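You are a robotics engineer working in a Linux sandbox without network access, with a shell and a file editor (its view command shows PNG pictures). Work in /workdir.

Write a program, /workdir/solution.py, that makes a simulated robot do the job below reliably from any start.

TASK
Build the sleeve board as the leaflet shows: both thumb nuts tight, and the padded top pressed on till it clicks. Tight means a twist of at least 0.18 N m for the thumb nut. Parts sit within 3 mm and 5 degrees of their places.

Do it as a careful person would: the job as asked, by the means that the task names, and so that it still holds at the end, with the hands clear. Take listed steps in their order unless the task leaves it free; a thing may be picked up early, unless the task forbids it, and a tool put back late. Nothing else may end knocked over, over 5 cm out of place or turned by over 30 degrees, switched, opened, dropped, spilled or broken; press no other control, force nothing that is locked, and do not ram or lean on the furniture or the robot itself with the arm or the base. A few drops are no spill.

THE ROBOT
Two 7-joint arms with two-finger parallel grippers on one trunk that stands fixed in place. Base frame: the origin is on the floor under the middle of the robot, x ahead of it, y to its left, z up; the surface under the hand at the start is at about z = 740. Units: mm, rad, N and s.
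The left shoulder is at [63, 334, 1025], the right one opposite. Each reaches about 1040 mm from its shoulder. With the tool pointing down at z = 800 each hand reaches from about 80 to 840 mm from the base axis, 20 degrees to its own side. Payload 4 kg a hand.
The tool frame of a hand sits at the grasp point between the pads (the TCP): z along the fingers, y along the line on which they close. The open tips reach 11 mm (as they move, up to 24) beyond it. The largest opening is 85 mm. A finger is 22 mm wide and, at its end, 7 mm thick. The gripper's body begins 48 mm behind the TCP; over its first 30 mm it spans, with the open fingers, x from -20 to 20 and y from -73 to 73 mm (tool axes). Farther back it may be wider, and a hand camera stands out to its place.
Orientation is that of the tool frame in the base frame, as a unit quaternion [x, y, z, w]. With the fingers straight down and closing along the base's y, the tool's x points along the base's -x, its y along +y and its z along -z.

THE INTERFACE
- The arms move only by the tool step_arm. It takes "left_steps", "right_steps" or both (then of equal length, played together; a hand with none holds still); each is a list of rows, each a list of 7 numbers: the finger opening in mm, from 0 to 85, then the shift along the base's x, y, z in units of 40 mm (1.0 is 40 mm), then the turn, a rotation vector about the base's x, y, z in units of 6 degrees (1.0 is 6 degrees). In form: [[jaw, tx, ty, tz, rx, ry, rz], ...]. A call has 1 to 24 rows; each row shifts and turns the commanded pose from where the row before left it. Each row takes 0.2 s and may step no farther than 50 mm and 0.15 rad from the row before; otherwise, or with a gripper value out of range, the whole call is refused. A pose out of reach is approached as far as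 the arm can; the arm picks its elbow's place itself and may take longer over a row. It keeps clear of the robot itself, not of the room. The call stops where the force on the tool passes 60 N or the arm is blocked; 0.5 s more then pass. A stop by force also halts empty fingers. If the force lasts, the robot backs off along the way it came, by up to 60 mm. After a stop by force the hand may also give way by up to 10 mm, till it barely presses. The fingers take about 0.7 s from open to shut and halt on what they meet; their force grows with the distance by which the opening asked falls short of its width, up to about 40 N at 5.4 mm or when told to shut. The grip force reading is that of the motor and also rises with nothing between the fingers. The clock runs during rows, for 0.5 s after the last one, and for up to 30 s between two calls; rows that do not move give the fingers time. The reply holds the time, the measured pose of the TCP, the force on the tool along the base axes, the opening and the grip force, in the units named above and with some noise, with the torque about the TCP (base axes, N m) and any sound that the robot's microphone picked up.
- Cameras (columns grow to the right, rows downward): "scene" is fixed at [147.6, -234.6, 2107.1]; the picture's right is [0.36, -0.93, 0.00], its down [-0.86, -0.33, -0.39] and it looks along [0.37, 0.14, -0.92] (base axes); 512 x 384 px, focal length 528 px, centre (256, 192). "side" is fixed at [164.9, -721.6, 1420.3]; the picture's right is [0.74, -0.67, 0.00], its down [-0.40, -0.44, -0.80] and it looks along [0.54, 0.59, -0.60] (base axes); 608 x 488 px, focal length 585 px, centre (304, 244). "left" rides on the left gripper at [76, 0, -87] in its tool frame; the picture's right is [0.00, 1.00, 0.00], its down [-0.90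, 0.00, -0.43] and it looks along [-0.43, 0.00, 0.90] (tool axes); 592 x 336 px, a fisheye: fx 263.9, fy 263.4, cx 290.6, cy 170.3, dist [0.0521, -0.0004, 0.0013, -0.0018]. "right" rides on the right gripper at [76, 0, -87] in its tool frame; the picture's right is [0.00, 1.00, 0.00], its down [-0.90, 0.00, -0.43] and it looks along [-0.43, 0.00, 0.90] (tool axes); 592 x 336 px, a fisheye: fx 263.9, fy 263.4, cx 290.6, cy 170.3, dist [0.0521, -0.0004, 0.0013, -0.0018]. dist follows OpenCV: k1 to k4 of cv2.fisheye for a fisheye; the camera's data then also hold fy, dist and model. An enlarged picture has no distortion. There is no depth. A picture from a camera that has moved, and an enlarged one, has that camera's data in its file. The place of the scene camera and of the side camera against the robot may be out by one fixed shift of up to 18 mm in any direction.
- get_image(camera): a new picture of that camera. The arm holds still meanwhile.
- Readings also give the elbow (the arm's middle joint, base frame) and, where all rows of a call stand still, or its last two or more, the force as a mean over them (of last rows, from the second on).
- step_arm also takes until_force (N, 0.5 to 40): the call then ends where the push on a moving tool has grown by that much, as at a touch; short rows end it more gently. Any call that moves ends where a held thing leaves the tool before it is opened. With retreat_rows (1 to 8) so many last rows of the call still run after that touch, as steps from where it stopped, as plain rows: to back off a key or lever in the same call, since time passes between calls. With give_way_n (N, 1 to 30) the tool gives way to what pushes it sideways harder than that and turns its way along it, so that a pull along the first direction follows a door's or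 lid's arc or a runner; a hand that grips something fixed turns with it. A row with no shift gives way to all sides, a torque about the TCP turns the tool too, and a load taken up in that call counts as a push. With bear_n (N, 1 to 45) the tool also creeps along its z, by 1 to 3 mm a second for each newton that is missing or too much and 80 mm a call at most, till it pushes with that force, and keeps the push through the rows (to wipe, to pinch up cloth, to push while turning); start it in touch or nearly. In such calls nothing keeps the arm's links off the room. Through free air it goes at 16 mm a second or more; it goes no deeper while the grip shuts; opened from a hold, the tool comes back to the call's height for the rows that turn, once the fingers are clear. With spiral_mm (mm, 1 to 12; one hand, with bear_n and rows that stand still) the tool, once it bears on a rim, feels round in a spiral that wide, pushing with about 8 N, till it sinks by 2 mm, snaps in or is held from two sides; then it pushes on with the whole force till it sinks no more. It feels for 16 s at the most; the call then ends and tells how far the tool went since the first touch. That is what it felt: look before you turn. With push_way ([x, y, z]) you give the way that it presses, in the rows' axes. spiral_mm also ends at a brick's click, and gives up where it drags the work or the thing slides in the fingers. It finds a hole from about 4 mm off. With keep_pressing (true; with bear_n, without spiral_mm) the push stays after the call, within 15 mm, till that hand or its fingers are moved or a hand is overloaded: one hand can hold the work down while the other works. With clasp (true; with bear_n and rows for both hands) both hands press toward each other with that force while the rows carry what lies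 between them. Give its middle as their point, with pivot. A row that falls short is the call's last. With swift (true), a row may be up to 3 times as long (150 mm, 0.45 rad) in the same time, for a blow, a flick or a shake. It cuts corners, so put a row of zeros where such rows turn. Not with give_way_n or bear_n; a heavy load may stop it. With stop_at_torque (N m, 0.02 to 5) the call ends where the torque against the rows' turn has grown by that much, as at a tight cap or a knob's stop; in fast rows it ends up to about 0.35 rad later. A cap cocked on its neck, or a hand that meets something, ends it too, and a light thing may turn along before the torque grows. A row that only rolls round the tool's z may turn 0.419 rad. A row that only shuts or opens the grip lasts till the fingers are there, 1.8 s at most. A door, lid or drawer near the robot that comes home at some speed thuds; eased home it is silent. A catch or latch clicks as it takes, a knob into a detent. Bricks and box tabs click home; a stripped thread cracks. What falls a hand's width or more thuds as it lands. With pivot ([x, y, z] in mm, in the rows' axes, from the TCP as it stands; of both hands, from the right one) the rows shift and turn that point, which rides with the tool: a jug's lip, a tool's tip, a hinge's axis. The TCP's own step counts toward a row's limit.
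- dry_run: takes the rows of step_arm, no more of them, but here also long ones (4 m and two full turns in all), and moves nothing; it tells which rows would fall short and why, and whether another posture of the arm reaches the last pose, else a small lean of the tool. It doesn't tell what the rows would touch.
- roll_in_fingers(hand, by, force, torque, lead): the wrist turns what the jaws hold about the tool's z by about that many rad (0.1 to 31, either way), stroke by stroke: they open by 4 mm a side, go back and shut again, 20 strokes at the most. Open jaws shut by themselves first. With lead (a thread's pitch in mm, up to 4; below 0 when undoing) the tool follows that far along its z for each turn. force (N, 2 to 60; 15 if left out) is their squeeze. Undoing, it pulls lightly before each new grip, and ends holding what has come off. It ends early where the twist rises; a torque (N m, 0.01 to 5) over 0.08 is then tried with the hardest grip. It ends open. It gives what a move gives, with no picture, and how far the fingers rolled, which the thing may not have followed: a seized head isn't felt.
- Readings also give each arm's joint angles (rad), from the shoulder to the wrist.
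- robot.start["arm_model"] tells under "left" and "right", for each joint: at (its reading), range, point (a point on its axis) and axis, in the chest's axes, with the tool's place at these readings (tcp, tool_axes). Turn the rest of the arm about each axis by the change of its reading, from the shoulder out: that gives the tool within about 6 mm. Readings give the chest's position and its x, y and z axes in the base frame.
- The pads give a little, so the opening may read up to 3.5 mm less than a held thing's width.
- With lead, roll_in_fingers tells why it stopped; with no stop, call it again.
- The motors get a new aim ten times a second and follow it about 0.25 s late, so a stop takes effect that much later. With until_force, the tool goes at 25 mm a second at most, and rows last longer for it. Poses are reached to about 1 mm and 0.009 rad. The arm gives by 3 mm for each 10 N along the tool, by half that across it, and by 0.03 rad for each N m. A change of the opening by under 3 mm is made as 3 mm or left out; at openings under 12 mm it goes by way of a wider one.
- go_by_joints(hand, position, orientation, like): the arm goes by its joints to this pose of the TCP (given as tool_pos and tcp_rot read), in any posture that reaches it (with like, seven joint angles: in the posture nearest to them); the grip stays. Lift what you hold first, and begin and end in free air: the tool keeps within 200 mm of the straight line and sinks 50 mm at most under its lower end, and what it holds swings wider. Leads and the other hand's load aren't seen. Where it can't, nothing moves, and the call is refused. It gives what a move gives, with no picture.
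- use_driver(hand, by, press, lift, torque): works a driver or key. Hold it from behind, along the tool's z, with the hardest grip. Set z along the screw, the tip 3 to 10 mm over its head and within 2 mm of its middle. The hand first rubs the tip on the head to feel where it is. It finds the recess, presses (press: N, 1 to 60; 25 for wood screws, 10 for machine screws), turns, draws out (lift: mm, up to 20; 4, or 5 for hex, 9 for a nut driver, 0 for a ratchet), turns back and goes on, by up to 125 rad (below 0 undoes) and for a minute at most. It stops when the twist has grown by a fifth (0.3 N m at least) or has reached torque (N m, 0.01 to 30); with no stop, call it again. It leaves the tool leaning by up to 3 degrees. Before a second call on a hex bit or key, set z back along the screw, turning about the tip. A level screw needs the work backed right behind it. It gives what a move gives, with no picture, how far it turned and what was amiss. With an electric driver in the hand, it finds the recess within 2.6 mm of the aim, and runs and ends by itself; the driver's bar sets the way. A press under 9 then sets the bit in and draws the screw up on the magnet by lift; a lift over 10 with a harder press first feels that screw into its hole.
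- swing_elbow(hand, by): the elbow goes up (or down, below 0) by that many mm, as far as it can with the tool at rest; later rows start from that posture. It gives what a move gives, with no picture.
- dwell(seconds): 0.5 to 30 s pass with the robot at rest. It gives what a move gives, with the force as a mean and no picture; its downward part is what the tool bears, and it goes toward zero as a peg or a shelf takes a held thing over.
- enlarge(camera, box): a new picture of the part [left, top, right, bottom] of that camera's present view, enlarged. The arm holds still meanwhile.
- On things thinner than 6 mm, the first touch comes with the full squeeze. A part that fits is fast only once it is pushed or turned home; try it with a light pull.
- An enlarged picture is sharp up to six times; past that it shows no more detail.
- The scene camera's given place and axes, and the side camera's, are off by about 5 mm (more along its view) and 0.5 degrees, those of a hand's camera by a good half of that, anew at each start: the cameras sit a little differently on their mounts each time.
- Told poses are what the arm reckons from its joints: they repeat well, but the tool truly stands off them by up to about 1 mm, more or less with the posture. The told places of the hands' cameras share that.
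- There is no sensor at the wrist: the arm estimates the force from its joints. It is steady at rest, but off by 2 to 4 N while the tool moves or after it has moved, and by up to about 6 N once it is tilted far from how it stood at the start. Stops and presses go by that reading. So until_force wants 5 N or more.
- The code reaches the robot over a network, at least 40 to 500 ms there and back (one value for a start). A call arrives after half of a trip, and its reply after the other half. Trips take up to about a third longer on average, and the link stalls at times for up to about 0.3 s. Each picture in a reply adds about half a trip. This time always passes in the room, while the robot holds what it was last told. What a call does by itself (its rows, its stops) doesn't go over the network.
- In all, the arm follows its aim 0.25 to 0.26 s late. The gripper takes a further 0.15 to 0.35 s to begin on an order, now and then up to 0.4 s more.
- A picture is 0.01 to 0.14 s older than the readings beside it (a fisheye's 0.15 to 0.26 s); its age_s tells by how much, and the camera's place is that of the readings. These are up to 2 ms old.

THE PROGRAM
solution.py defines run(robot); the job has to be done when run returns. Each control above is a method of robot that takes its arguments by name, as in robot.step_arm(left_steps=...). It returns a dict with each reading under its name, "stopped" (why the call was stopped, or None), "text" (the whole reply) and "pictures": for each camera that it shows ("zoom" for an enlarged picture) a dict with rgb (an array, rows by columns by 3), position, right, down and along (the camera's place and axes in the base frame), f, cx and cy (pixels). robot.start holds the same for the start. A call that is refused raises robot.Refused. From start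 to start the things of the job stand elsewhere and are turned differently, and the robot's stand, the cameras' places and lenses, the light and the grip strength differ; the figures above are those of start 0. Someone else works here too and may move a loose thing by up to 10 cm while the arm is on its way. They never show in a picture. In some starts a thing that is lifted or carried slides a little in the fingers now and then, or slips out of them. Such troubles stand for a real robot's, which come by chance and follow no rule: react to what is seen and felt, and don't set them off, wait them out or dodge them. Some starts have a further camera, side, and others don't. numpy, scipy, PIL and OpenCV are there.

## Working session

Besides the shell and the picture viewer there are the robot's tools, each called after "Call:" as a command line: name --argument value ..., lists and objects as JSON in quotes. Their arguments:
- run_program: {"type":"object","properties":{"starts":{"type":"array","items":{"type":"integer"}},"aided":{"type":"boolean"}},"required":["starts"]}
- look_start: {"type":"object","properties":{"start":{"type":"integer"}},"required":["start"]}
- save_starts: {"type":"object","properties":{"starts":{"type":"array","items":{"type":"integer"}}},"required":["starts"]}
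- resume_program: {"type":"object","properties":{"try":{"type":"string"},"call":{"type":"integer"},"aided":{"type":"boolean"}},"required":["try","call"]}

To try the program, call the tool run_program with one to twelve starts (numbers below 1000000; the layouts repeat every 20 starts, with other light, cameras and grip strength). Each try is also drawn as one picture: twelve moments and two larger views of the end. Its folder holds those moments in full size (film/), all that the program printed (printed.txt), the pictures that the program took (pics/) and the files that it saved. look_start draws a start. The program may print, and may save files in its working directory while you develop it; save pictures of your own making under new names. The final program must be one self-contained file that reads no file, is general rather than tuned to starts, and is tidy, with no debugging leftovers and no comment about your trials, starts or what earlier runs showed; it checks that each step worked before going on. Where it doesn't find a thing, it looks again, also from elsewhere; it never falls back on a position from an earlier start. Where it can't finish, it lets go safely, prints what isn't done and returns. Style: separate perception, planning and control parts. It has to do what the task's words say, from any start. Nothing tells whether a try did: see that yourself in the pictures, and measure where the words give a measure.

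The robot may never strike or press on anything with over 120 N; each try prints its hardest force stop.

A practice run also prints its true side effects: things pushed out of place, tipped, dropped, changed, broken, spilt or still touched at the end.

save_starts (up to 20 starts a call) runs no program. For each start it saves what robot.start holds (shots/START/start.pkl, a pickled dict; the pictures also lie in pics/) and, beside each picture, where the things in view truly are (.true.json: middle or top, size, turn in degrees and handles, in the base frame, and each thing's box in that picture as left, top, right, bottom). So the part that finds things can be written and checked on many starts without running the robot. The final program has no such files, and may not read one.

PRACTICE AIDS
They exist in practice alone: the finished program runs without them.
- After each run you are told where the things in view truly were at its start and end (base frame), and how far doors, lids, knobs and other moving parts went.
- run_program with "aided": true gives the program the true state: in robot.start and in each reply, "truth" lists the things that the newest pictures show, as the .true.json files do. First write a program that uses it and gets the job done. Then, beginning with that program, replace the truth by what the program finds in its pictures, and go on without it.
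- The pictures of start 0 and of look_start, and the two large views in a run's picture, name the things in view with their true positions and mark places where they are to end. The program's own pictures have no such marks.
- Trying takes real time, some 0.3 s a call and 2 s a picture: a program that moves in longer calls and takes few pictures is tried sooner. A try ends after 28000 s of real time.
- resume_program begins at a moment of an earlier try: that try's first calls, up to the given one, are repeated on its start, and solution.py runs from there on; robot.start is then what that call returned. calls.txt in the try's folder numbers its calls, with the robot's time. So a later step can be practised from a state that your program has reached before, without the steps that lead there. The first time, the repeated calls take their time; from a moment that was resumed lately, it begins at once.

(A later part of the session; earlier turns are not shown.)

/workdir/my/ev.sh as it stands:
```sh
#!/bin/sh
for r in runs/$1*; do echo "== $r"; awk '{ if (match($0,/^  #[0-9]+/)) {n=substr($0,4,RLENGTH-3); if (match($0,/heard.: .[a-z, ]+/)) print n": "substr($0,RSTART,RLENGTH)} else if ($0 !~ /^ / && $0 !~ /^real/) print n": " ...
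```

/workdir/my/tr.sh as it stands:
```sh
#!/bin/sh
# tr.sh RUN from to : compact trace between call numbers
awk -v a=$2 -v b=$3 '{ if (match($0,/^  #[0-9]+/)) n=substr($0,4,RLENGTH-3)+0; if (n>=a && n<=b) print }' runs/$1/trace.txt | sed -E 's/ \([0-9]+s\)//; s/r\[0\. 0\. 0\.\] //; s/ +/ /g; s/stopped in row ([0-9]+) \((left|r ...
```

Call:
run_program --starts '[2103,2108,2116,2104,2106,2109,2112,2113]' --aided true

```text
start 2103: the program ran to its end; ended at 1603 s after 598 calls; force stops 0; side effects: none; picture: runs/018_start2103/film.png
truly, at the start (base frame, mm): sleeve board base middle [585.0, -83.0, 803.0], turned -169.0 degrees; sleeve board arm middle [749.0, -298.0, 767.0], turned 176.0 degrees; wooden post middle [744.0, 350.0, 783.0], turned -80.0 degrees; washer middle [629.0, 329.0, 755.0], turned -80.0 degrees; wooden post middle [760.0, 261.0, 783.0], turned -80.0 degrees; washer middle [645.0, 240.0, 755.0], turned -80.0 degrees; thumb nut middle [683.0, 339.0, 752.0], turned -80.0 degrees; thumb nut middle [699.0, 250.0, 752.0], turned -80.0 degrees; padded top middle [743.0, -392.0, 768.0], turned 176.0 degrees; sleeve board parts tray middle [691.0, 294.0, 747.0], turned -80.0 degrees; sleeve board tray middle [744.0, -345.0, 750.0], turned -94.0 degrees
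truly, at the end (base frame, mm): sleeve board base middle [585.0, -83.0, 803.0], turned -169.0 degrees; sleeve board arm middle [587.0, -82.0, 842.0], turned -169.0 degrees; wooden post middle [457.0, -107.0, 797.0], turned -129.0 degrees; washer middle [570.0, -86.0, 850.0], turned -114.0 degrees; wooden post middle [570.0, -86.0, 797.0], turned -114.0 degrees; washer middle [487.0, -59.0, 761.0], turned -117.0 degrees; thumb nut middle [457.0, -107.0, 864.0], turned 155.0 degrees; thumb nut middle [570.0, -86.0, 864.0], turned -63.0 degrees; padded top middle [743.0, -392.0, 768.0], turned 176.0 degrees; small orange t-shirt middle [684.0, 592.0, 775.0], its own corners (two of the hem, then the upper outer ends) [[601.0, 578.0, 747.0], [670.0, 595.0, 745.0], [727.0, 486.0, 745.0], [628.0, 667.0, 745.0]], the middle of its top edge [760.0, 563.0, 749.0], 20% lying open
drop washer lift
the washer on the middle bolt: FORCED DROP
drop washer carry
the washer on the outer bolt: FORCED DROP
the washer on the outer bolt: the fingers did not shut on the washer
the washer on the outer bolt: the fingers did not shut on the washer
the washer on the outer bolt: no loose washer is in sight
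the washer on the outer bolt: the fingers did not shut on the washer
the washer on the outer bolt: no loose washer is in sight
the washer on the outer bolt: no loose washer is in sight
GAVE UP the washer on the outer bolt
drop thumb nut carry
the nut on the middle bolt: FORCED DROP
drop thumb nut lift
the nut on the outer bolt: FORCED DROP
drop thumb nut carry
the nut on the outer bolt: FORCED DROP
the nut on the outer bolt: the left hand met something on its way down
the nut on the outer bolt: no loose thumb nut is in sight
the nut on the outer bolt: it sat askew in the fingers and was set down
the nut on the outer bolt: the thumb nut slipped out of the fingers
The sleeve board is built.
real 1743 {'step_arm': 1271, 'get_image': 27, 'enlarge': 185, 'go_by_joints': 10}

start 2108: the program ran to its end; ended at 788 s after 386 calls; force stops 0; side effects: none; picture: runs/018_start2108/film.png
truly, at the start (base frame, mm): sleeve board base middle [644.0, -27.0, 803.0], turned 89.0 degrees; sleeve board arm middle [729.0, -306.0, 767.0], turned -178.0 degrees; wooden post middle [727.0, 363.0, 783.0], turned -87.0 degrees; washer middle [610.0, 358.0, 755.0], turned -87.0 degrees; wooden post middle [731.0, 273.0, 783.0], turned -87.0 degrees; washer middle [614.0, 268.0, 755.0], turned -87.0 degrees; thumb nut middle [665.0, 360.0, 752.0], turned -87.0 degrees; thumb nut middle [669.0, 270.0, 752.0], turned -87.0 degrees; padded top middle [732.0, -400.0, 768.0], turned -178.0 degrees; sleeve board parts tray middle [667.0, 315.0, 747.0], turned -87.0 degrees; small orange t-shirt middle [649.0, 579.0, 775.0], its own corners (two of the hem, then the upper outer ends) [[566.0, 561.0, 747.0], [634.0, 581.0, 745.0], [697.0, 476.0, 745.0], [589.0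, 651.0, 745.0]], the middle of its top edge [726.0, 554.0, 749.0], 20% lying open
truly, at the end (base frame, mm): sleeve board base middle [645.0, -27.0, 803.0], turned 89.0 degrees; sleeve board arm middle [644.0, -30.0, 842.0], turned 89.0 degrees; wooden post middle [647.0, 103.0, 797.0], turned -112.0 degrees; washer middle [645.0, -12.0, 850.0], turned -89.0 degrees; wooden post middle [645.0, -12.0, 797.0], turned 158.0 degrees; washer middle [646.0, 102.0, 850.0], turned -124.0 degrees; thumb nut middle [647.0, 103.0, 864.0], turned 153.0 degrees; thumb nut middle [645.0, -12.0, 864.0], turned -53.0 degrees; padded top middle [732.0, -400.0, 768.0], turned -178.0 degrees; small orange t-shirt middle [649.0, 579.0, 775.0], its own corners (two of the hem, then the upper outer ends) [[566.0, 561.0, 747.0], [634.0, 581.0, 745.0], [697.0, 476.0, 745.0], [589.0, 651.0, 745.0]], the middle of its top edge [726.0, 554.0, 749.0], 20% lying open
drop washer lift
the washer on the middle bolt: FORCED DROP
the washer on the middle bolt: it sat askew in the fingers and was set down
drop washer carry
the washer on the outer bolt: FORCED DROP
the washer on the outer bolt: the fingers did not shut on the washer
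drop thumb nut carry
the nut on the middle bolt: FORCED DROP
drop thumb nut lift
the nut on the outer bolt: FORCED DROP
drop thumb nut carry
the nut on the outer bolt: FORCED DROP
the nut on the outer bolt: the thumb nut slipped out of the fingers
The sleeve board is built.
real 889 {'step_arm': 691, 'get_image': 15, 'enlarge': 87, 'go_by_joints': 3}

start 2116: the program ran to its end; ended at 859 s after 413 calls; force stops 0; side effects: none; picture: runs/018_start2116/film.png
truly, at the start (base frame, mm): sleeve board base middle [631.0, -24.0, 803.0], turned 149.0 degrees; sleeve board arm middle [717.0, -363.0, 767.0], turned 174.0 degrees; wooden post middle [745.0, 271.0, 783.0], turned -88.0 degrees; washer middle [629.0, 266.0, 755.0], turned -88.0 degrees; wooden post middle [749.0, 181.0, 783.0], turned -88.0 degrees; washer middle [632.0, 176.0, 755.0], turned -88.0 degrees; thumb nut middle [684.0, 269.0, 752.0], turned -88.0 degrees; thumb nut middle [687.0, 179.0, 752.0], turned -88.0 degrees; padded top middle [708.0, -457.0, 768.0], turned 174.0 degrees; sleeve board parts tray middle [685.0, 224.0, 747.0], turned -88.0 degrees
truly, at the end (base frame, mm): sleeve board base middle [631.0, -24.0, 803.0], turned 149.0 degrees; sleeve board arm middle [633.0, -26.0, 842.0], turned 149.0 degrees; wooden post middle [519.0, 43.0, 797.0], turned -115.0 degrees; washer middle [618.0, -17.0, 850.0], turned -103.0 degrees; wooden post middle [618.0, -16.0, 797.0], turned -93.0 degrees; washer middle [519.0, 42.0, 850.0], turned -175.0 degrees; thumb nut middle [519.0, 42.0, 864.0], turned 152.0 degrees; thumb nut middle [618.0, -17.0, 864.0], turned 151.0 degrees; padded top middle [708.0, -457.0, 768.0], turned 174.0 degrees; small orange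 t-shirt middle [710.0, 525.0, 775.0], its own corners (two of the hem, then the upper outer ends) [[626.0, 516.0, 747.0], [695.0, 529.0, 745.0], [746.0, 417.0, 745.0], [658.0, 603.0, 745.0]], the middle of its top edge [784.0, 492.0, 749.0], 20% lying open
drop washer lift
the washer on the middle bolt: FORCED DROP
drop washer carry
the washer on the outer bolt: FORCED DROP
the washer on the outer bolt: the fingers did not shut on the washer
the washer on the outer bolt: the fingers did not shut on the washer
the washer on the outer bolt: it sat askew in the fingers and was set down
drop thumb nut carry
the nut on the middle bolt: FORCED DROP
drop thumb nut lift
the nut on the outer bolt: FORCED DROP
drop thumb nut carry
the nut on the outer bolt: FORCED DROP
the nut on the outer bolt: the left hand fell short
The sleeve board is built.
real 1073 {'step_arm': 868, 'get_image': 16, 'enlarge': 91, 'go_by_joints': 3}

start 2104: the program ran to its end; ended at 630 s after 299 calls; force stops 0; side effects: none; picture: runs/018_start2104/film.png
truly, at the start (base frame, mm): sleeve board base middle [591.0, -71.0, 803.0], turned 44.0 degrees; sleeve board arm middle [782.0, -327.0, 767.0], turned -176.0 degrees; wooden post middle [723.0, 299.0, 783.0], turned -99.0 degrees; washer middle [607.0, 318.0, 755.0], turned -99.0 degrees; wooden post middle [708.0, 210.0, 783.0], turned -99.0 degrees; washer middle [593.0, 229.0, 755.0], turned -99.0 degrees; thumb nut middle [662.0, 309.0, 752.0], turned -99.0 degrees; thumb nut middle [647.0, 220.0, 752.0], turned -99.0 degrees; padded top middle [789.0, -420.0, 768.0], turned -176.0 degrees; sleeve board parts tray middle [654.0, 264.0, 747.0], turned -99.0 degrees
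truly, at the end (base frame, mm): sleeve board base middle [580.0, -68.0, 803.0], turned 48.0 degrees; sleeve board arm middle [578.0, -70.0, 842.0], turned 48.0 degrees; wooden post middle [666.0, 29.0, 797.0], turned -124.0 degrees; washer middle [607.0, 318.0, 755.0], turned -99.0 degrees; wooden post middle [590.0, -57.0, 797.0], turned -124.0 degrees; washer middle [593.0, 229.0, 755.0], turned -99.0 degrees; thumb nut middle [662.0, 309.0, 752.0], turned -99.0 degrees; thumb nut middle [647.0, 220.0, 752.0], turned -99.0 degrees; padded top middle [591.0, -249.0, 812.0], turned 113.0 degrees; small orange t-shirt middle [634.0, 566.0, 775.0], its own corners (two of the hem, then the upper outer ends) [[552.0, 547.0, 747.0], [619.0, 568.0, 745.0], [684.0, 464.0, 745.0], [573.0, 636.0, 745.0]], the middle of its top edge [712.0, 543.0, 749.0], 20% lying open; ironing tub middle [718.0, 558.0, 780.0], turned -87.0 degrees
drop arm
the arm: FORCED DROP
drop padded top
the padded top: FORCED DROP
the padded top: the peg holes were not in their places
the padded top: the peg holes were not in their places
the padded top: the peg holes were not in their places
the padded top: the peg holes were not in their places
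the padded top: the peg holes were not in their places
the padded top: the peg holes were not in their places
GAVE UP the padded top
pressing the top home: the padded top is not under the fingers
pressing the top home: the padded top is not under the fingers
pressing the top home: the padded top is not under the fingers
pressing the top home: the padded top is not under the fingers
pressing the top home: the padded top is not under the fingers
pressing the top home: the padded top is not under the fingers
pressing the top home: the padded top is not under the fingers
GAVE UP pressing the top home
The sleeve board is built.
real 727 {'step_arm': 586, 'get_image': 20, 'enlarge': 59}

start 2106: the program crashed; ended at 269 s after 125 calls; force stops 0; side effects: none; picture: runs/018_start2106/film.png
truly, at the start (base frame, mm): sleeve board base middle [553.0, -12.0, 803.0], turned -25.0 degrees; sleeve board arm middle [739.0, -295.0, 767.0], turned 175.0 degrees; wooden post middle [710.0, 358.0, 783.0], turned -106.0 degrees; washer middle [598.0, 391.0, 755.0], turned -106.0 degrees; wooden post middle [685.0, 271.0, 783.0], turned -106.0 degrees; washer middle [573.0, 304.0, 755.0], turned -106.0 degrees; thumb nut middle [651.0, 375.0, 752.0], turned -106.0 degrees; thumb nut middle [625.0, 289.0, 752.0], turned -106.0 degrees; padded top middle [731.0, -389.0, 768.0], turned 175.0 degrees; sleeve board parts tray middle [638.0, 332.0, 747.0], turned -106.0 degrees
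truly, at the end (base frame, mm): sleeve board base middle [506.0, 5.0, 803.0], turned -23.0 degrees; sleeve board arm middle [584.0, -233.0, 760.0], turned -153.0 degrees; wooden post middle [626.0, -46.0, 797.0], turned -141.0 degrees; washer middle [598.0, 391.0, 755.0], turned -106.0 degrees; wooden post middle [519.0, -1.0, 797.0], turned -137.0 degrees; washer middle [573.0, 304.0, 755.0], turned -106.0 degrees; thumb nut middle [651.0, 375.0, 752.0], turned -106.0 degrees; thumb nut middle [625.0, 289.0, 752.0], turned -106.0 degrees; padded top middle [731.0, -389.0, 768.0], turned 175.0 degrees; small orange t-shirt middle [632.0, 610.0, 775.0], its own corners (two of the hem, then the upper outer ends) [[550.0, 595.0, 747.0], [618.0, 613.0, 745.0], [678.0, 506.0, 745.0], [575.0, 684.0, 745.0]], the middle of its top edge [709.0, 583.0, 749.0], 20% lying open; sleeve board parts tray middle [638.0, 332.0, 747.0], turned -106.0 degrees; sleeve board leaflet middle [922.0, 4.0, 873.0], turned -89.0 degrees; sleeve board tray middle [733.0, -342.0, 750.0], turned -95.0 degrees; ironing tub middle [716.0, 598.0, 780.0], turned -90.0 degrees
drop arm
the arm: FORCED DROP
the arm: the arm has been moved
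the arm: the arm has been moved
the arm: the fingers did not shut on the arm
real 297 {'step_arm': 209, 'get_image': 9, 'enlarge': 37}
Traceback (most recent call last):
  File "solution.py", line 1872, in run
    try: _run2(robot)
         ~~~~~^^^^^^^
  File "solution.py", line 1879, in _run2
    try: _run(T)
         ~~~~^^^
  File "solution.py", line 1747, in run
    undone = job.build()
  File "solution.py", line 1803, in _build
    while not job.attempt(name, step):
              ~~~~~~~~~~~^^^^^^^^^^^^
  File "solution.py", line 1354, in attempt
    step()
    ~~~~^^
  File "solution.py", line 1716, in fit_board
    part = self.find_board(hand, shape)
  File "solution.py", line 1669, in find_board
    pose, quality = measure_loose_board(self.picture_board(hand, guess), shape, guess)
                    ~~~~~~~~~~~~~~~~~~~^^^^^^^^^^^^^^^^^^^^^^^^^^^^^^^^^^^^^^^^^^^^^^^
  File "solution.py", line 1859, in g
    try: r=f(*a,**k)
           ~^^^^^^^^
  File "solution.py", line 615, in measure_loose_board
    aslant = best_fit(fit(rise, pitch, spin) for rise, pitch in lies for spin in (0, np.pi))
  File "solution.py", line 506, in best_fit
    return max(fits, key=lambda fit: fit[-1])
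  File "solution.py", line 615, in <genexpr>
    aslant = best_fit(fit(rise, pitch, spin) for rise, pitch in lies for spin in (0, np.pi))
                      ~~~^^^^^^^^^^^^^^^^^^^
  File "solution.py", line 607, in fit
    starts = search(view, shape, start, freedom(x=60, y=14, yaw=0.07, axes=start.axes), 2)
  File "solution.py", line 475, in search
    score = edge_evidence(view, view.project(displaced(points, pose.at, twists)), normals, blur).mean(1)
                                             ~~~~~~~~~^^^^^^^^^^^^^^^^^^^^^^^^^
  File "solution.py", line 448, in displaced
    return points + twists[:, None, :3] + np.cross(twists[:, None, 3:], points - centre)
           ~~~~~~~^~~~~~~~~~~~~~~~~~~~~
numpy._core._exceptions._ArrayMemoryError: Unable to allocate 37.5 GiB for an array with shape (9179755, 183, 3) and data type float64

start 2109: the program ran to its end; ended at 502 s after 286 calls; force stops 0; side effects: none; picture: runs/018_start2109/film.png
truly, at the start (base frame, mm): sleeve board base middle [534.0, 12.0, 803.0], turned 67.0 degrees; sleeve board arm middle [653.0, -305.0, 767.0], turned 172.0 degrees; wooden post middle [700.0, 366.0, 783.0], turned -94.0 degrees; washer middle [583.0, 375.0, 755.0], turned -94.0 degrees; wooden post middle [693.0, 276.0, 783.0], turned -94.0 degrees; washer middle [576.0, 285.0, 755.0], turned -94.0 degrees; thumb nut middle [638.0, 370.0, 752.0], turned -94.0 degrees; thumb nut middle [631.0, 281.0, 752.0], turned -94.0 degrees; padded top middle [640.0, -398.0, 768.0], turned 172.0 degrees; sleeve board tray middle [644.0, -351.0, 750.0], turned -98.0 degrees; sleeve board parts tray middle [634.0, 326.0, 747.0], turned -94.0 degrees; small orange t-shirt middle [640.0, 587.0, 775.0],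 its own corners (two of the hem, then the upper outer ends) [[556.0, 576.0, 747.0], [625.0, 590.0, 745.0], [680.0, 480.0, 745.0], [586.0, 663.0, 745.0]], the middle of its top edge [715.0, 556.0, 749.0], 20% lying open; sleeve board leaflet middle [877.0, 18.0, 873.0], turned -96.0 degrees; ironing tub middle [723.0, 570.0, 780.0], turned -93.0 degrees
truly, at the end (base frame, mm): sleeve board base middle [535.0, 13.0, 803.0], turned 67.0 degrees; sleeve board arm middle [534.0, 11.0, 842.0], turned 67.0 degrees; wooden post middle [586.0, 132.0, 797.0], turned -119.0 degrees; washer middle [583.0, 375.0, 755.0], turned -94.0 degrees; wooden post middle [541.0, 26.0, 797.0], turned -115.0 degrees; washer middle [576.0, 285.0, 755.0], turned -94.0 degrees; thumb nut middle [638.0, 370.0, 752.0], turned -94.0 degrees; thumb nut middle [631.0, 281.0, 752.0], turned -94.0 degrees; padded top middle [534.0, 11.0, 857.0], turned 67.0 degrees; small orange t-shirt middle [640.0, 587.0, 775.0], its own corners (two of the hem, then the upper outer ends) [[556.0, 576.0, 747.0], [625.0, 590.0, 745.0], [680.0, 480.0, 745.0], [586.0, 663.0, 745.0]], the middle of its top edge [715.0, 556.0, 749.0], 20% lying open; sleeve board tray middle [644.0, -351.0, 750.0], turned -98.0 degrees; ironing tub middle [723.0, 570.0, 780.0], turned -93.0 degrees; sleeve board parts tray middle [634.0, 326.0, 747.0], turned -94.0 degrees
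drop arm
the arm: FORCED DROP
drop padded top
the padded top: FORCED DROP
pressing the top home: the padded top is not under the fingers
pressing the top home: the padded top is not under the fingers
pressing the top home: the padded top is not under the fingers
pressing the top home: the padded top is not under the fingers
pressing the top home: the padded top is not under the fingers
pressing the top home: the padded top is not under the fingers
pressing the top home: the padded top is not under the fingers
GAVE UP pressing the top home
The sleeve board is built.
real 642 {'step_arm': 540, 'get_image': 10, 'enlarge': 42, 'go_by_joints': 3}

start 2112: the program ran to its end; ended at 283 s after 133 calls; force stops 0; side effects: none; picture: runs/018_start2112/film.png
truly, at the start (base frame, mm): sleeve board base middle [518.0, -68.0, 803.0], turned -56.0 degrees; sleeve board arm middle [711.0, -320.0, 767.0], turned 177.0 degrees; wooden post middle [687.0, 320.0, 783.0], turned -95.0 degrees; washer middle [570.0, 329.0, 755.0], turned -95.0 degrees; wooden post middle [680.0, 230.0, 783.0], turned -95.0 degrees; washer middle [563.0, 239.0, 755.0], turned -95.0 degrees; thumb nut middle [625.0, 325.0, 752.0], turned -95.0 degrees; thumb nut middle [618.0, 235.0, 752.0], turned -95.0 degrees; padded top middle [706.0, -414.0, 768.0], turned 177.0 degrees; sleeve board parts tray middle [622.0, 280.0, 747.0], turned -95.0 degrees; sleeve board leaflet middle [853.0, 0.0, 873.0], turned -92.0 degrees; sleeve board tray middle [706.0, -367.0, 750.0], turned -93.0 degrees; small orange t-shirt middle [610.0, 553.0, 775.0], its own corners (two of the hem, then the upper outer ends) [[527.0, 542.0, 747.0], [595.0, 557.0, 745.0], [651.0, 447.0, 745.0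], [556.0, 629.0, 745.0]], the middle of its top edge [685.0, 523.0, 749.0], 20% lying open
truly, at the end (base frame, mm): sleeve board base middle [481.0, -29.0, 803.0], turned -58.0 degrees; sleeve board arm middle [555.0, -220.0, 755.0], turned -160.0 degrees; wooden post middle [550.0, -140.0, 797.0], turned -137.0 degrees; washer middle [570.0, 329.0, 755.0], turned -95.0 degrees; wooden post middle [489.0, -43.0, 797.0], turned -126.0 degrees; washer middle [563.0, 239.0, 755.0], turned -95.0 degrees; thumb nut middle [625.0, 325.0, 752.0], turned -95.0 degrees; thumb nut middle [618.0, 235.0, 752.0], turned -95.0 degrees; padded top middle [706.0, -414.0, 768.0], turned 177.0 degrees; small orange t-shirt middle [610.0, 553.0, 775.0], its own corners (two of the hem, then the upper outer ends) [[527.0, 542.0, 747.0], [595.0, 557.0, 745.0], [651.0, 447.0, 745.0], [556.0, 629.0, 745.0]], the middle of its top edge [685.0, 523.0, 749.0], 20% lying open; ironing tub middle [694.0, 538.0, 780.0], turned -92.0 degrees
drop arm
the arm: FORCED DROP
the arm: the arm has been moved
the arm: the arm has been moved
the arm: the arm has been moved
the arm: the arm has been moved
the arm: the arm has been moved
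the arm: the arm has been moved
GAVE UP the arm
The sleeve board is built.
real 315 {'step_arm': 214, 'get_image': 9, 'enlarge': 39}

start 2113: the program ran to its end; ended at 665 s after 294 calls; force stops 0; side effects: none; picture: runs/018_start2113/film.png
truly, at the start (base frame, mm): sleeve board base middle [665.0, -2.0, 803.0], turned 112.0 degrees; sleeve board arm middle [691.0, -289.0, 767.0], turned -170.0 degrees; wooden post middle [649.0, 397.0, 783.0], turned -85.0 degrees; washer middle [532.0, 386.0, 755.0], turned -85.0 degrees; wooden post middle [657.0, 307.0, 783.0], turned -85.0 degrees; washer middle [540.0, 297.0, 755.0], turned -85.0 degrees; thumb nut middle [587.0, 391.0, 752.0], turned -85.0 degrees; thumb nut middle [595.0, 302.0, 752.0], turned -85.0 degrees; padded top middle [707.0, -382.0, 768.0], turned -170.0 degrees; sleeve board parts tray middle [591.0, 346.0, 747.0], turned -85.0 degrees; small orange t-shirt middle [570.0, 610.0, 775.0], its own corners (two of the hem, then the upper outer ends) [[488.0, 590.0, 747.0], [555.0, 613.0, 745.0], [621.0, 509.0, 745.0], [509.0, 681.0, 745.0]], the middle of its top edge [648.0, 588.0, 749.0], 20% lying open
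truly, at the end (base frame, mm): sleeve board base middle [646.0, -20.0, 803.0], turned 113.0 degrees; sleeve board arm middle [647.0, -22.0, 842.0], turned 113.0 degrees; wooden post middle [640.0, -7.0, 797.0], turned -121.0 degrees; washer middle [532.0, 386.0, 755.0], turned -85.0 degrees; wooden post middle [597.0, 100.0, 797.0], turned -106.0 degrees; washer middle [540.0, 297.0, 755.0], turned -85.0 degrees; thumb nut middle [587.0, 391.0, 752.0], turned -85.0 degrees; thumb nut middle [595.0, 302.0, 752.0], turned -85.0 degrees; padded top middle [604.0, -210.0, 768.0], turned 141.0 degrees; small orange t-shirt middle [570.0, 610.0, 775.0], its own corners (two of the hem, then the upper outer ends) [[488.0, 590.0, 747.0], [555.0, 613.0, 745.0], [621.0, 509.0, 745.0], [509.0, 681.0, 745.0]], the middle of its top edge [648.0, 588.0, 749.0], 20% lying open; ironing tub middle [655.0, 603.0, 780.0], turned -87.0 degrees; sleeve board parts tray middle [591.0, 346.0, 747.0], turned -85.0 degrees
drop arm
the arm: FORCED DROP
drop padded top
the padded top: FORCED DROP
the padded top: the peg holes were not in their places
the padded top: the peg holes were not in their places
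the padded top: the peg holes were not in their places
the padded top: the right hand fell short
the padded top: the right hand fell short
the padded top: the right hand fell short
GAVE UP the padded top
pressing the top home: the padded top is not under the fingers
pressing the top home: the padded top is not under the fingers
pressing the top home: the padded top is not under the fingers
pressing the top home: the padded top is not under the fingers
pressing the top home: the padded top is not under the fingers
pressing the top home: the padded top is not under the fingers
pressing the top home: the padded top is not under the fingers
GAVE UP pressing the top home
The sleeve board is built.
real 719 {'step_arm': 558, 'get_image': 22, 'enlarge': 71, 'go_by_joints': 2}
```

```bash
cd /workdir; my/ev.sh 018_start2109 | head -12; my/tr.sh 018_start2109 175 245 220 | grep -v "pic\|lower<" | tail -42
```

```text
== runs/018_start2109
93: drop arm
94: heard': 'thud
94: the arm: FORCED DROP
162: drop padded top
163: the padded top: FORCED DROP
198: heard': 'snap
206: pressing the top home: the padded top is not under the fingers
219: pressing the top home: the padded top is not under the fingers
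232: pressing the top home: the padded top is not under the fingers
245: pressing the top home: the padded top is not under the fingers
258: pressing the top home: the padded top is not under the fingers
 #207 393.7 press<press_top_home r [487.4,-97.5,910.5] F[1.6,-0.5,0.1] w0.0 j0.05 
 #208 396.1 press<press_top_home r [562.7,78.3,913.3] F[-1.2,0.3,0.4] w0.0 j0.01 
 #209 396.8 press<press_top_home r [564.3,77.7,912.9] F[-0.9,0.4,1.1] w0.0 j0.02 
 #210 398.7 press<press_top_home r until=7.0 [564.5,77.9,899.4] F[0.0,0.5,1.1] w0.0 j0.02  TOUCH
 #211 400.5 press<press_top_home r [564.6,77.9,899.2] F[-3.5,-2.5,16.2] w0.0 j0.02 
 #212 401.8 press<press_top_home r [564.7,78.0,899.2] F[-5.8,-4.5,25.3] w0.0 j0.02 
 #213 402.6 press<press_top_home r [564.7,78.0,899.2] F[-6.4,-5.1,27.9] w0.0 j0.02 
 #214 403.4 press<press_top_home r [564.8,78.0,899.2] F[-7.1,-5.7,30.5] w0.0 j0.02 
 #215 404.7 press<press_top_home r [564.3,77.9,901.5] F[0.3,0.2,-1.7] w0.0 j0.01 
 #216 405.5 press<press_top_home r [564.8,78.0,910.7] F[-1.4,0.6,-2.3] w0.0 j0.01 
 #217 407.9 press<press_top_home r [486.6,-98.3,913.5] F[0.7,0.9,-0.5] w0.0 j0.04 
 #218 408.6 press<press_top_home r [486.6,-98.1,913.4] F[0.7,1.3,-0.2] w0.0 j0.03 
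 #219 410.6 press<press_top_home r until=7.0 [486.4,-97.3,892.0] F[-0.2,0.1,0.7] w0.0 j0.03 
pressing the top home: the padded top is not under the fingers
 #220 411.3 press<press_top_home r [486.7,-97.9,911.2] F[0.7,0.0,0.6] w0.0 j0.03 
 #221 413.8 press<press_top_home r [563.9,77.8,913.6] F[-0.1,0.2,-0.2] w0.0 j0.01 
 #222 414.6 press<press_top_home r [563.8,77.7,914.1] F[-0.5,0.3,-0.6] w0.0 j0.01 
 #223 416.3 press<press_top_home r until=7.0 [563.1,77.1,899.6] F[-0.7,0.7,1.4] w0.0 j0.01  TOUCH
 #224 418.1 press<press_top_home r [563.7,77.9,899.5] F[-3.9,-2.4,16.8] w0.0 j0.01 
 #225 419.5 press<press_top_home r [563.7,77.8,899.4] F[-6.0,-4.2,24.6] w0.0 j0.01 
 #226 420.2 press<press_top_home r [563.8,77.8,899.4] F[-7.1,-5.1,28.4] w0.0 j0.01 
 #227 421.0 press<press_top_home r [563.8,77.8,899.4] F[-7.5,-5.5,29.9] w0.0 j0.01 
 #228 422.4 press<press_top_home r [563.9,77.7,902.8] F[-0.9,1.1,-0.2] w0.0 j0.01 
 #229 423.1 press<press_top_home r [563.7,77.5,911.6] F[-1.2,0.8,0.2] w0.0 j0.01 
 #230 425.5 press<press_top_home r [487.4,-97.6,914.3] F[0.9,1.1,0.3] w0.0 j0.02 
 #231 426.2 press<press_top_home r [486.7,-98.1,914.0] F[1.6,1.0,0.7] w0.0 j0.02 
 #232 428.2 press<press_top_home r until=7.0 [487.0,-98.3,891.6] F[0.1,-1.0,2.9] w0.0 j0.02 
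pressing the top home: the padded top is not under the fingers
 #233 429.0 press<press_top_home r [486.6,-98.4,911.2] F[0.5,-1.6,0.9] w0.0 j0.02 
 #234 431.3 press<press_top_home r [563.3,78.1,913.4] F[-0.2,0.1,1.2] w0.0 j-0.00 
 #235 432.1 press<press_top_home r [564.1,78.8,913.7] F[-0.2,0.2,0.4] w0.0 j0.00 
 #236 433.9 press<press_top_home r until=7.0 [563.5,78.0,899.6] F[-0.1,-0.6,2.2] w0.0 j0.00  TOUCH
 #237 435.5 press<press_top_home r [564.2,78.5,899.5] F[-4.0,-3.9,17.5] w0.0 j0.00 
 #238 436.4 press<press_top_home r [564.2,78.4,899.4] F[-6.1,-5.7,25.4] w0.0 j0.00 
 #239 437.2 press<press_top_home r [564.2,78.4,899.4] F[-6.8,-6.3,28.0] w0.0 j0.00 
 #240 437.9 press<press_top_home r [564.2,78.4,899.4] F[-7.4,-7.0,30.6] w0.0 j0.00 
 #241 439.3 press<press_top_home r [564.5,78.6,902.9] F[0.2,0.2,0.8] w0.0 j0.00 
 #242 440.1 press<press_top_home r [564.0,78.2,911.1] F[0.9,0.2,0.3] w0.0 j0.00 
 #243 442.4 press<press_top_home r [487.0,-97.7,914.1] F[0.7,1.4,0.1] w0.0 j0.01 
 #244 443.2 press<press_top_home r [486.4,-98.3,913.6] F[0.4,1.3,0.3] w0.0 j0.01 
 #245 445.2 press<press_top_home r until=7.0 [486.6,-98.0,890.9] F[0.0,2.3,0.7] w0.0 j0.01 
pressing the top home: the padded top is not under the fingers
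```

```bash
cd /workdir && for s in 2104 2113 2112 2106; do echo == $s; my/tr.sh 018_start$s 85 260 200 | grep -E "= (measure_loose|refine|measure_held|measure_mounted|measure_upright \['peg)|^the |^drop|pic right (sight_seat|fetch_board|picture_board<find_board)|short by" | sed -E 's/ pic right.*//' | tr '\n' '~' | sed -E 's/(#[0-9]+)~/\1/g' | tr '~' '\n' | head -24 | cut -c1-150; done
```

```text
== 2104
 #100 = measure_loose_board ['arm'] ([ 782.1 -327.22 774.48] r[ -0. -0. -176.06] 0.77)
 #102 = refine ['arm'] ([ 782.53 -326.93 775.04] r[ -0. -0. -176.08] 0.88)
 = measure_held ['arm'] ([-13.06 0.33 3.79] r[0.06 0.36 0.15] 0.97)
drop arm
the arm: FORCED DROP
 #112 = measure_loose_board ['arm'] ([574.23 -88.83 856.78] r[-24.23 1.52 53.23] 0.40)
 #117 = measure_loose_board ['arm'] ([ 613.88 -272.62 774.14] r[ 0. 0. 167.27] 0.72)
 #119 = refine ['arm'] ([ 614.33 -272.55 774.88] r[ 0. 0. 167.12] 0.88)
 = measure_held ['arm'] ([-12.3 0.15 4.45] r[ 0.04 0.61 -0.04] 0.95)
 #128 #130 = measure_held ['arm'] ([-12.52 0.04 4.43] r[ 0.13 0.51 -0.16] 0.98)
 = measure_held ['arm'] ([-12.52 -0.35 4.75] r[0.09 0.88 0.01] 0.83)
 = measure_mounted_arm [] ([578.02 -70.89 849. ] r[ 0. 0. 48.02] 0.91)
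 #169 = measure_loose_board ['padded top'] ([ 788.48 -420.96 786.3 ] r[ -0. -0. -176.04] 0.84)
 #171 = refine ['padded top'] ([ 788.71 -420.66 786.39] r[ -0. -0. -176.05] 0.70)
 = measure_held ['padded top'] ([-13.12 -0. 10.69] r[ 0.05 -1.21 -0.3 ] 0.97)
drop padded top
the padded top: FORCED DROP
 #181 = measure_loose_board ['padded top'] ([572.67 -77. 875.07] r[ 0. 0. 49.85] 0.21)
 #186 = measure_loose_board ['padded top'] ([ 593.99 -256.37 828.78] r[ 19.44 -9.58 112.92] 0.88)
 #188 = refine ['padded top'] ([ 593.79 -255.83 829. ] r[ 19.44 -9.59 112.96] 0.88)
 = measure_held ['padded top'] ([-15.74 0. 5.94] r[ 0.43 -18.27 0.06] 1.00)
 #196 = measure_upright ['peg hole'] ([628.19 -15.14 849. ] 0.00)
 #198 = measure_upright ['peg hole'] ([ 496.66 -155.65 849. ] 0.44)
 = measure_mounted_arm [] ([578.02 -70.89 849. ] r[ 0. 0. 48.02] 0.86)
== 2113
 #99 = measure_loose_board ['arm'] ([ 690.45 -288.32 774.23] r[ -0. -0. -169.86] 0.79)
 #101 = refine ['arm'] ([ 691.81 -288.26 774.51] r[ -0. -0. -169.95] 0.94)
 = measure_held ['arm'] ([-13.7 -0.14 5.64] r[0.07 0.37 0.07] 0.94)
drop arm
the arm: FORCED DROP
 #111 = measure_loose_board ['arm'] ([647.97 6.64 819.13] r[-24.42 -28.33 111.59] 0.42)
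 #116 = measure_loose_board ['arm'] ([ 612.13 -217.16 765.17] r[ -3.99 4.68 169.8 ] 0.93)
 #118 = refine ['arm'] ([ 613.3 -217.46 765.13] r[ -3.99 4.67 169.57] 0.93)
 = measure_held ['arm'] ([-12.59 -0.02 -5.83] r[ 0.45 3.25 -0.62] 0.86)
 #127 #129 = measure_held ['arm'] ([-13.08 0.05 -5.63] r[ 0.92 3.22 -0.63] 0.98)
 = measure_held ['arm'] ([-13.08 -0.03 -5.58] r[ 0.97 3.03 -0.52] 0.93)
 = measure_mounted_arm [] ([647.3 -21.35 849. ] r[ 0. 0. 112.68] 0.89)
 #166 = measure_loose_board ['padded top'] ([ 707.05 -382.24 786.41] r[ -0. -0. -170.34] 0.93)
 #168 = refine ['padded top'] ([ 707.83 -380.96 786.38] r[ -0. -0. -169.86] 0.75)
 = measure_held ['padded top'] ([-14.21 -0. 10.54] r[-0.02 -0.15 0.32] 1.00)
drop padded top
the padded top: FORCED DROP
 #178 = measure_loose_board ['padded top'] ([641.45 -6.35 856.43] r[ 2.17 0.49 112.78] 0.25)
 #183 = measure_loose_board ['padded top'] ([ 603.91 -207.85 778.13] r[ -2.41 7.1 141.36] 0.84)
 #185 = refine ['padded top'] ([ 604.66 -209.01 780.58] r[ -2.4 7.11 141.65] 0.65)
 = measure_held ['padded top'] ([-36.17 0.04 11.98] r[ 0.95 3.14 -0.19] 0.73)
 #194 = measure_upright ['peg hole'] ([620.75 48.52 849. ] 0.59)
 #196 = measure_upright ['peg hole'] ([ 689.04 -132.45 849. ] 0.47)
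 = measure_mounted_arm [] ([647.3 -21.35 849. ] r[ 0. 0. 112.68] 0.91)
== 2112
 #99 = measure_loose_board ['arm'] ([ 712.98 -320.09 774.29] r[ 0. 0. 176.91] 0.92)
 #101 = refine ['arm'] ([ 712.67 -319.83 774.45] r[ 0. 0. 176.81] 0.93)
 = measure_held ['arm'] ([-12.62 -0.22 5.18] r[-0.11 0.52 -0.09] 0.99)
drop arm
the arm: FORCED DROP
 #111 = measure_loose_board ['arm'] ([ 525.72 -104.59 948.8 ] r[-29.86 -25.46 121.47] 0.54)
 #113 = refine ['arm'] ([ 527.63 -104.26 949.27] r[-29.9 -25.44 121.59] 0.26)
the arm: the arm has been moved
 #114 = measure_loose_board ['arm'] ([ 527.52 -106.38 913.24] r[-19.76 -7. 122.27] 0.56)
 #116 = refine ['arm'] ([ 529.37 -105.45 913.45] r[-19.77 -6.99 122.35] 0.23)
the arm: the arm has been moved
 #117 = measure_loose_board ['arm'] ([498.43 -58.33 894.22] r[ 4.3 9.45 -57.61] 0.53)
 #120 = refine ['arm'] ([497.99 -57.04 894.33] r[ 4.29 9.46 -57.77] 0.23)
the arm: the arm has been moved
 #123 = measure_loose_board ['arm'] ([519.22 -84.69 940.41] r[-18.49 2. 122.4 ] 0.56)
 #125 = refine ['arm'] ([521.89 -82.11 940.58] r[-18.49 2.01 122.45] 0.20)
the arm: the arm has been moved
 #126 = measure_loose_board ['arm'] ([518.4 -86.77 907.47] r[-13.77 3.86 121.83] 0.52)
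 #128 = refine ['arm'] ([519.8 -85.57 907.33] r[-13.77 3.87 121.96] 0.24)
the arm: the arm has been moved
 #129 = measure_loose_board ['arm'] ([497.03 -53.79 891.09] r[ 2.61 10.06 -57.54] 0.55)
 #132 = refine ['arm'] ([498. -53.44 891.1 ] r[ 2.6 10.06 -57.74] 0.26)
the arm: the arm has been moved
== 2106
 #99 = measure_loose_board ['arm'] ([ 739.41 -293.84 774.32] r[ 0. 0. 175.21] 0.98)
 #101 = refine ['arm'] ([ 740.12 -294.5 774.24] r[ 0. 0. 175.16] 0.97)
 = measure_held ['arm'] ([-13.59 -0.05 4.89] r[-0.01 0. -0.1 ] 0.97)
drop arm
the arm: FORCED DROP
 #111 = measure_loose_board ['arm'] ([567.45 -48.66 938.93] r[-19.92 -0.82 154.13] 0.54)
 #113 = refine ['arm'] ([567.89 -47.76 939.07] r[-19.91 -0.83 154.09] 0.06)
the arm: the arm has been moved
 #114 = measure_loose_board ['arm'] ([577.34 -39.22 906.83] r[-17.22 -3.68 155.51] 0.59)
 #116 = refine ['arm'] ([578.69 -36.2 907.4 ] r[-17.25 -3.64 155.85] 0.29)
the arm: the arm has been moved
 #117 = measure_loose_board ['arm'] ([507.14 -0.86 894.65] r[ -3.69 10.91 -22.01] 0.60)
 #120 = refine ['arm'] ([512.42 -0.03 889.22] r[ -3.7 10.91 -22.09] 0.45)
the arm: the fingers did not shut on the arm
 #125
```

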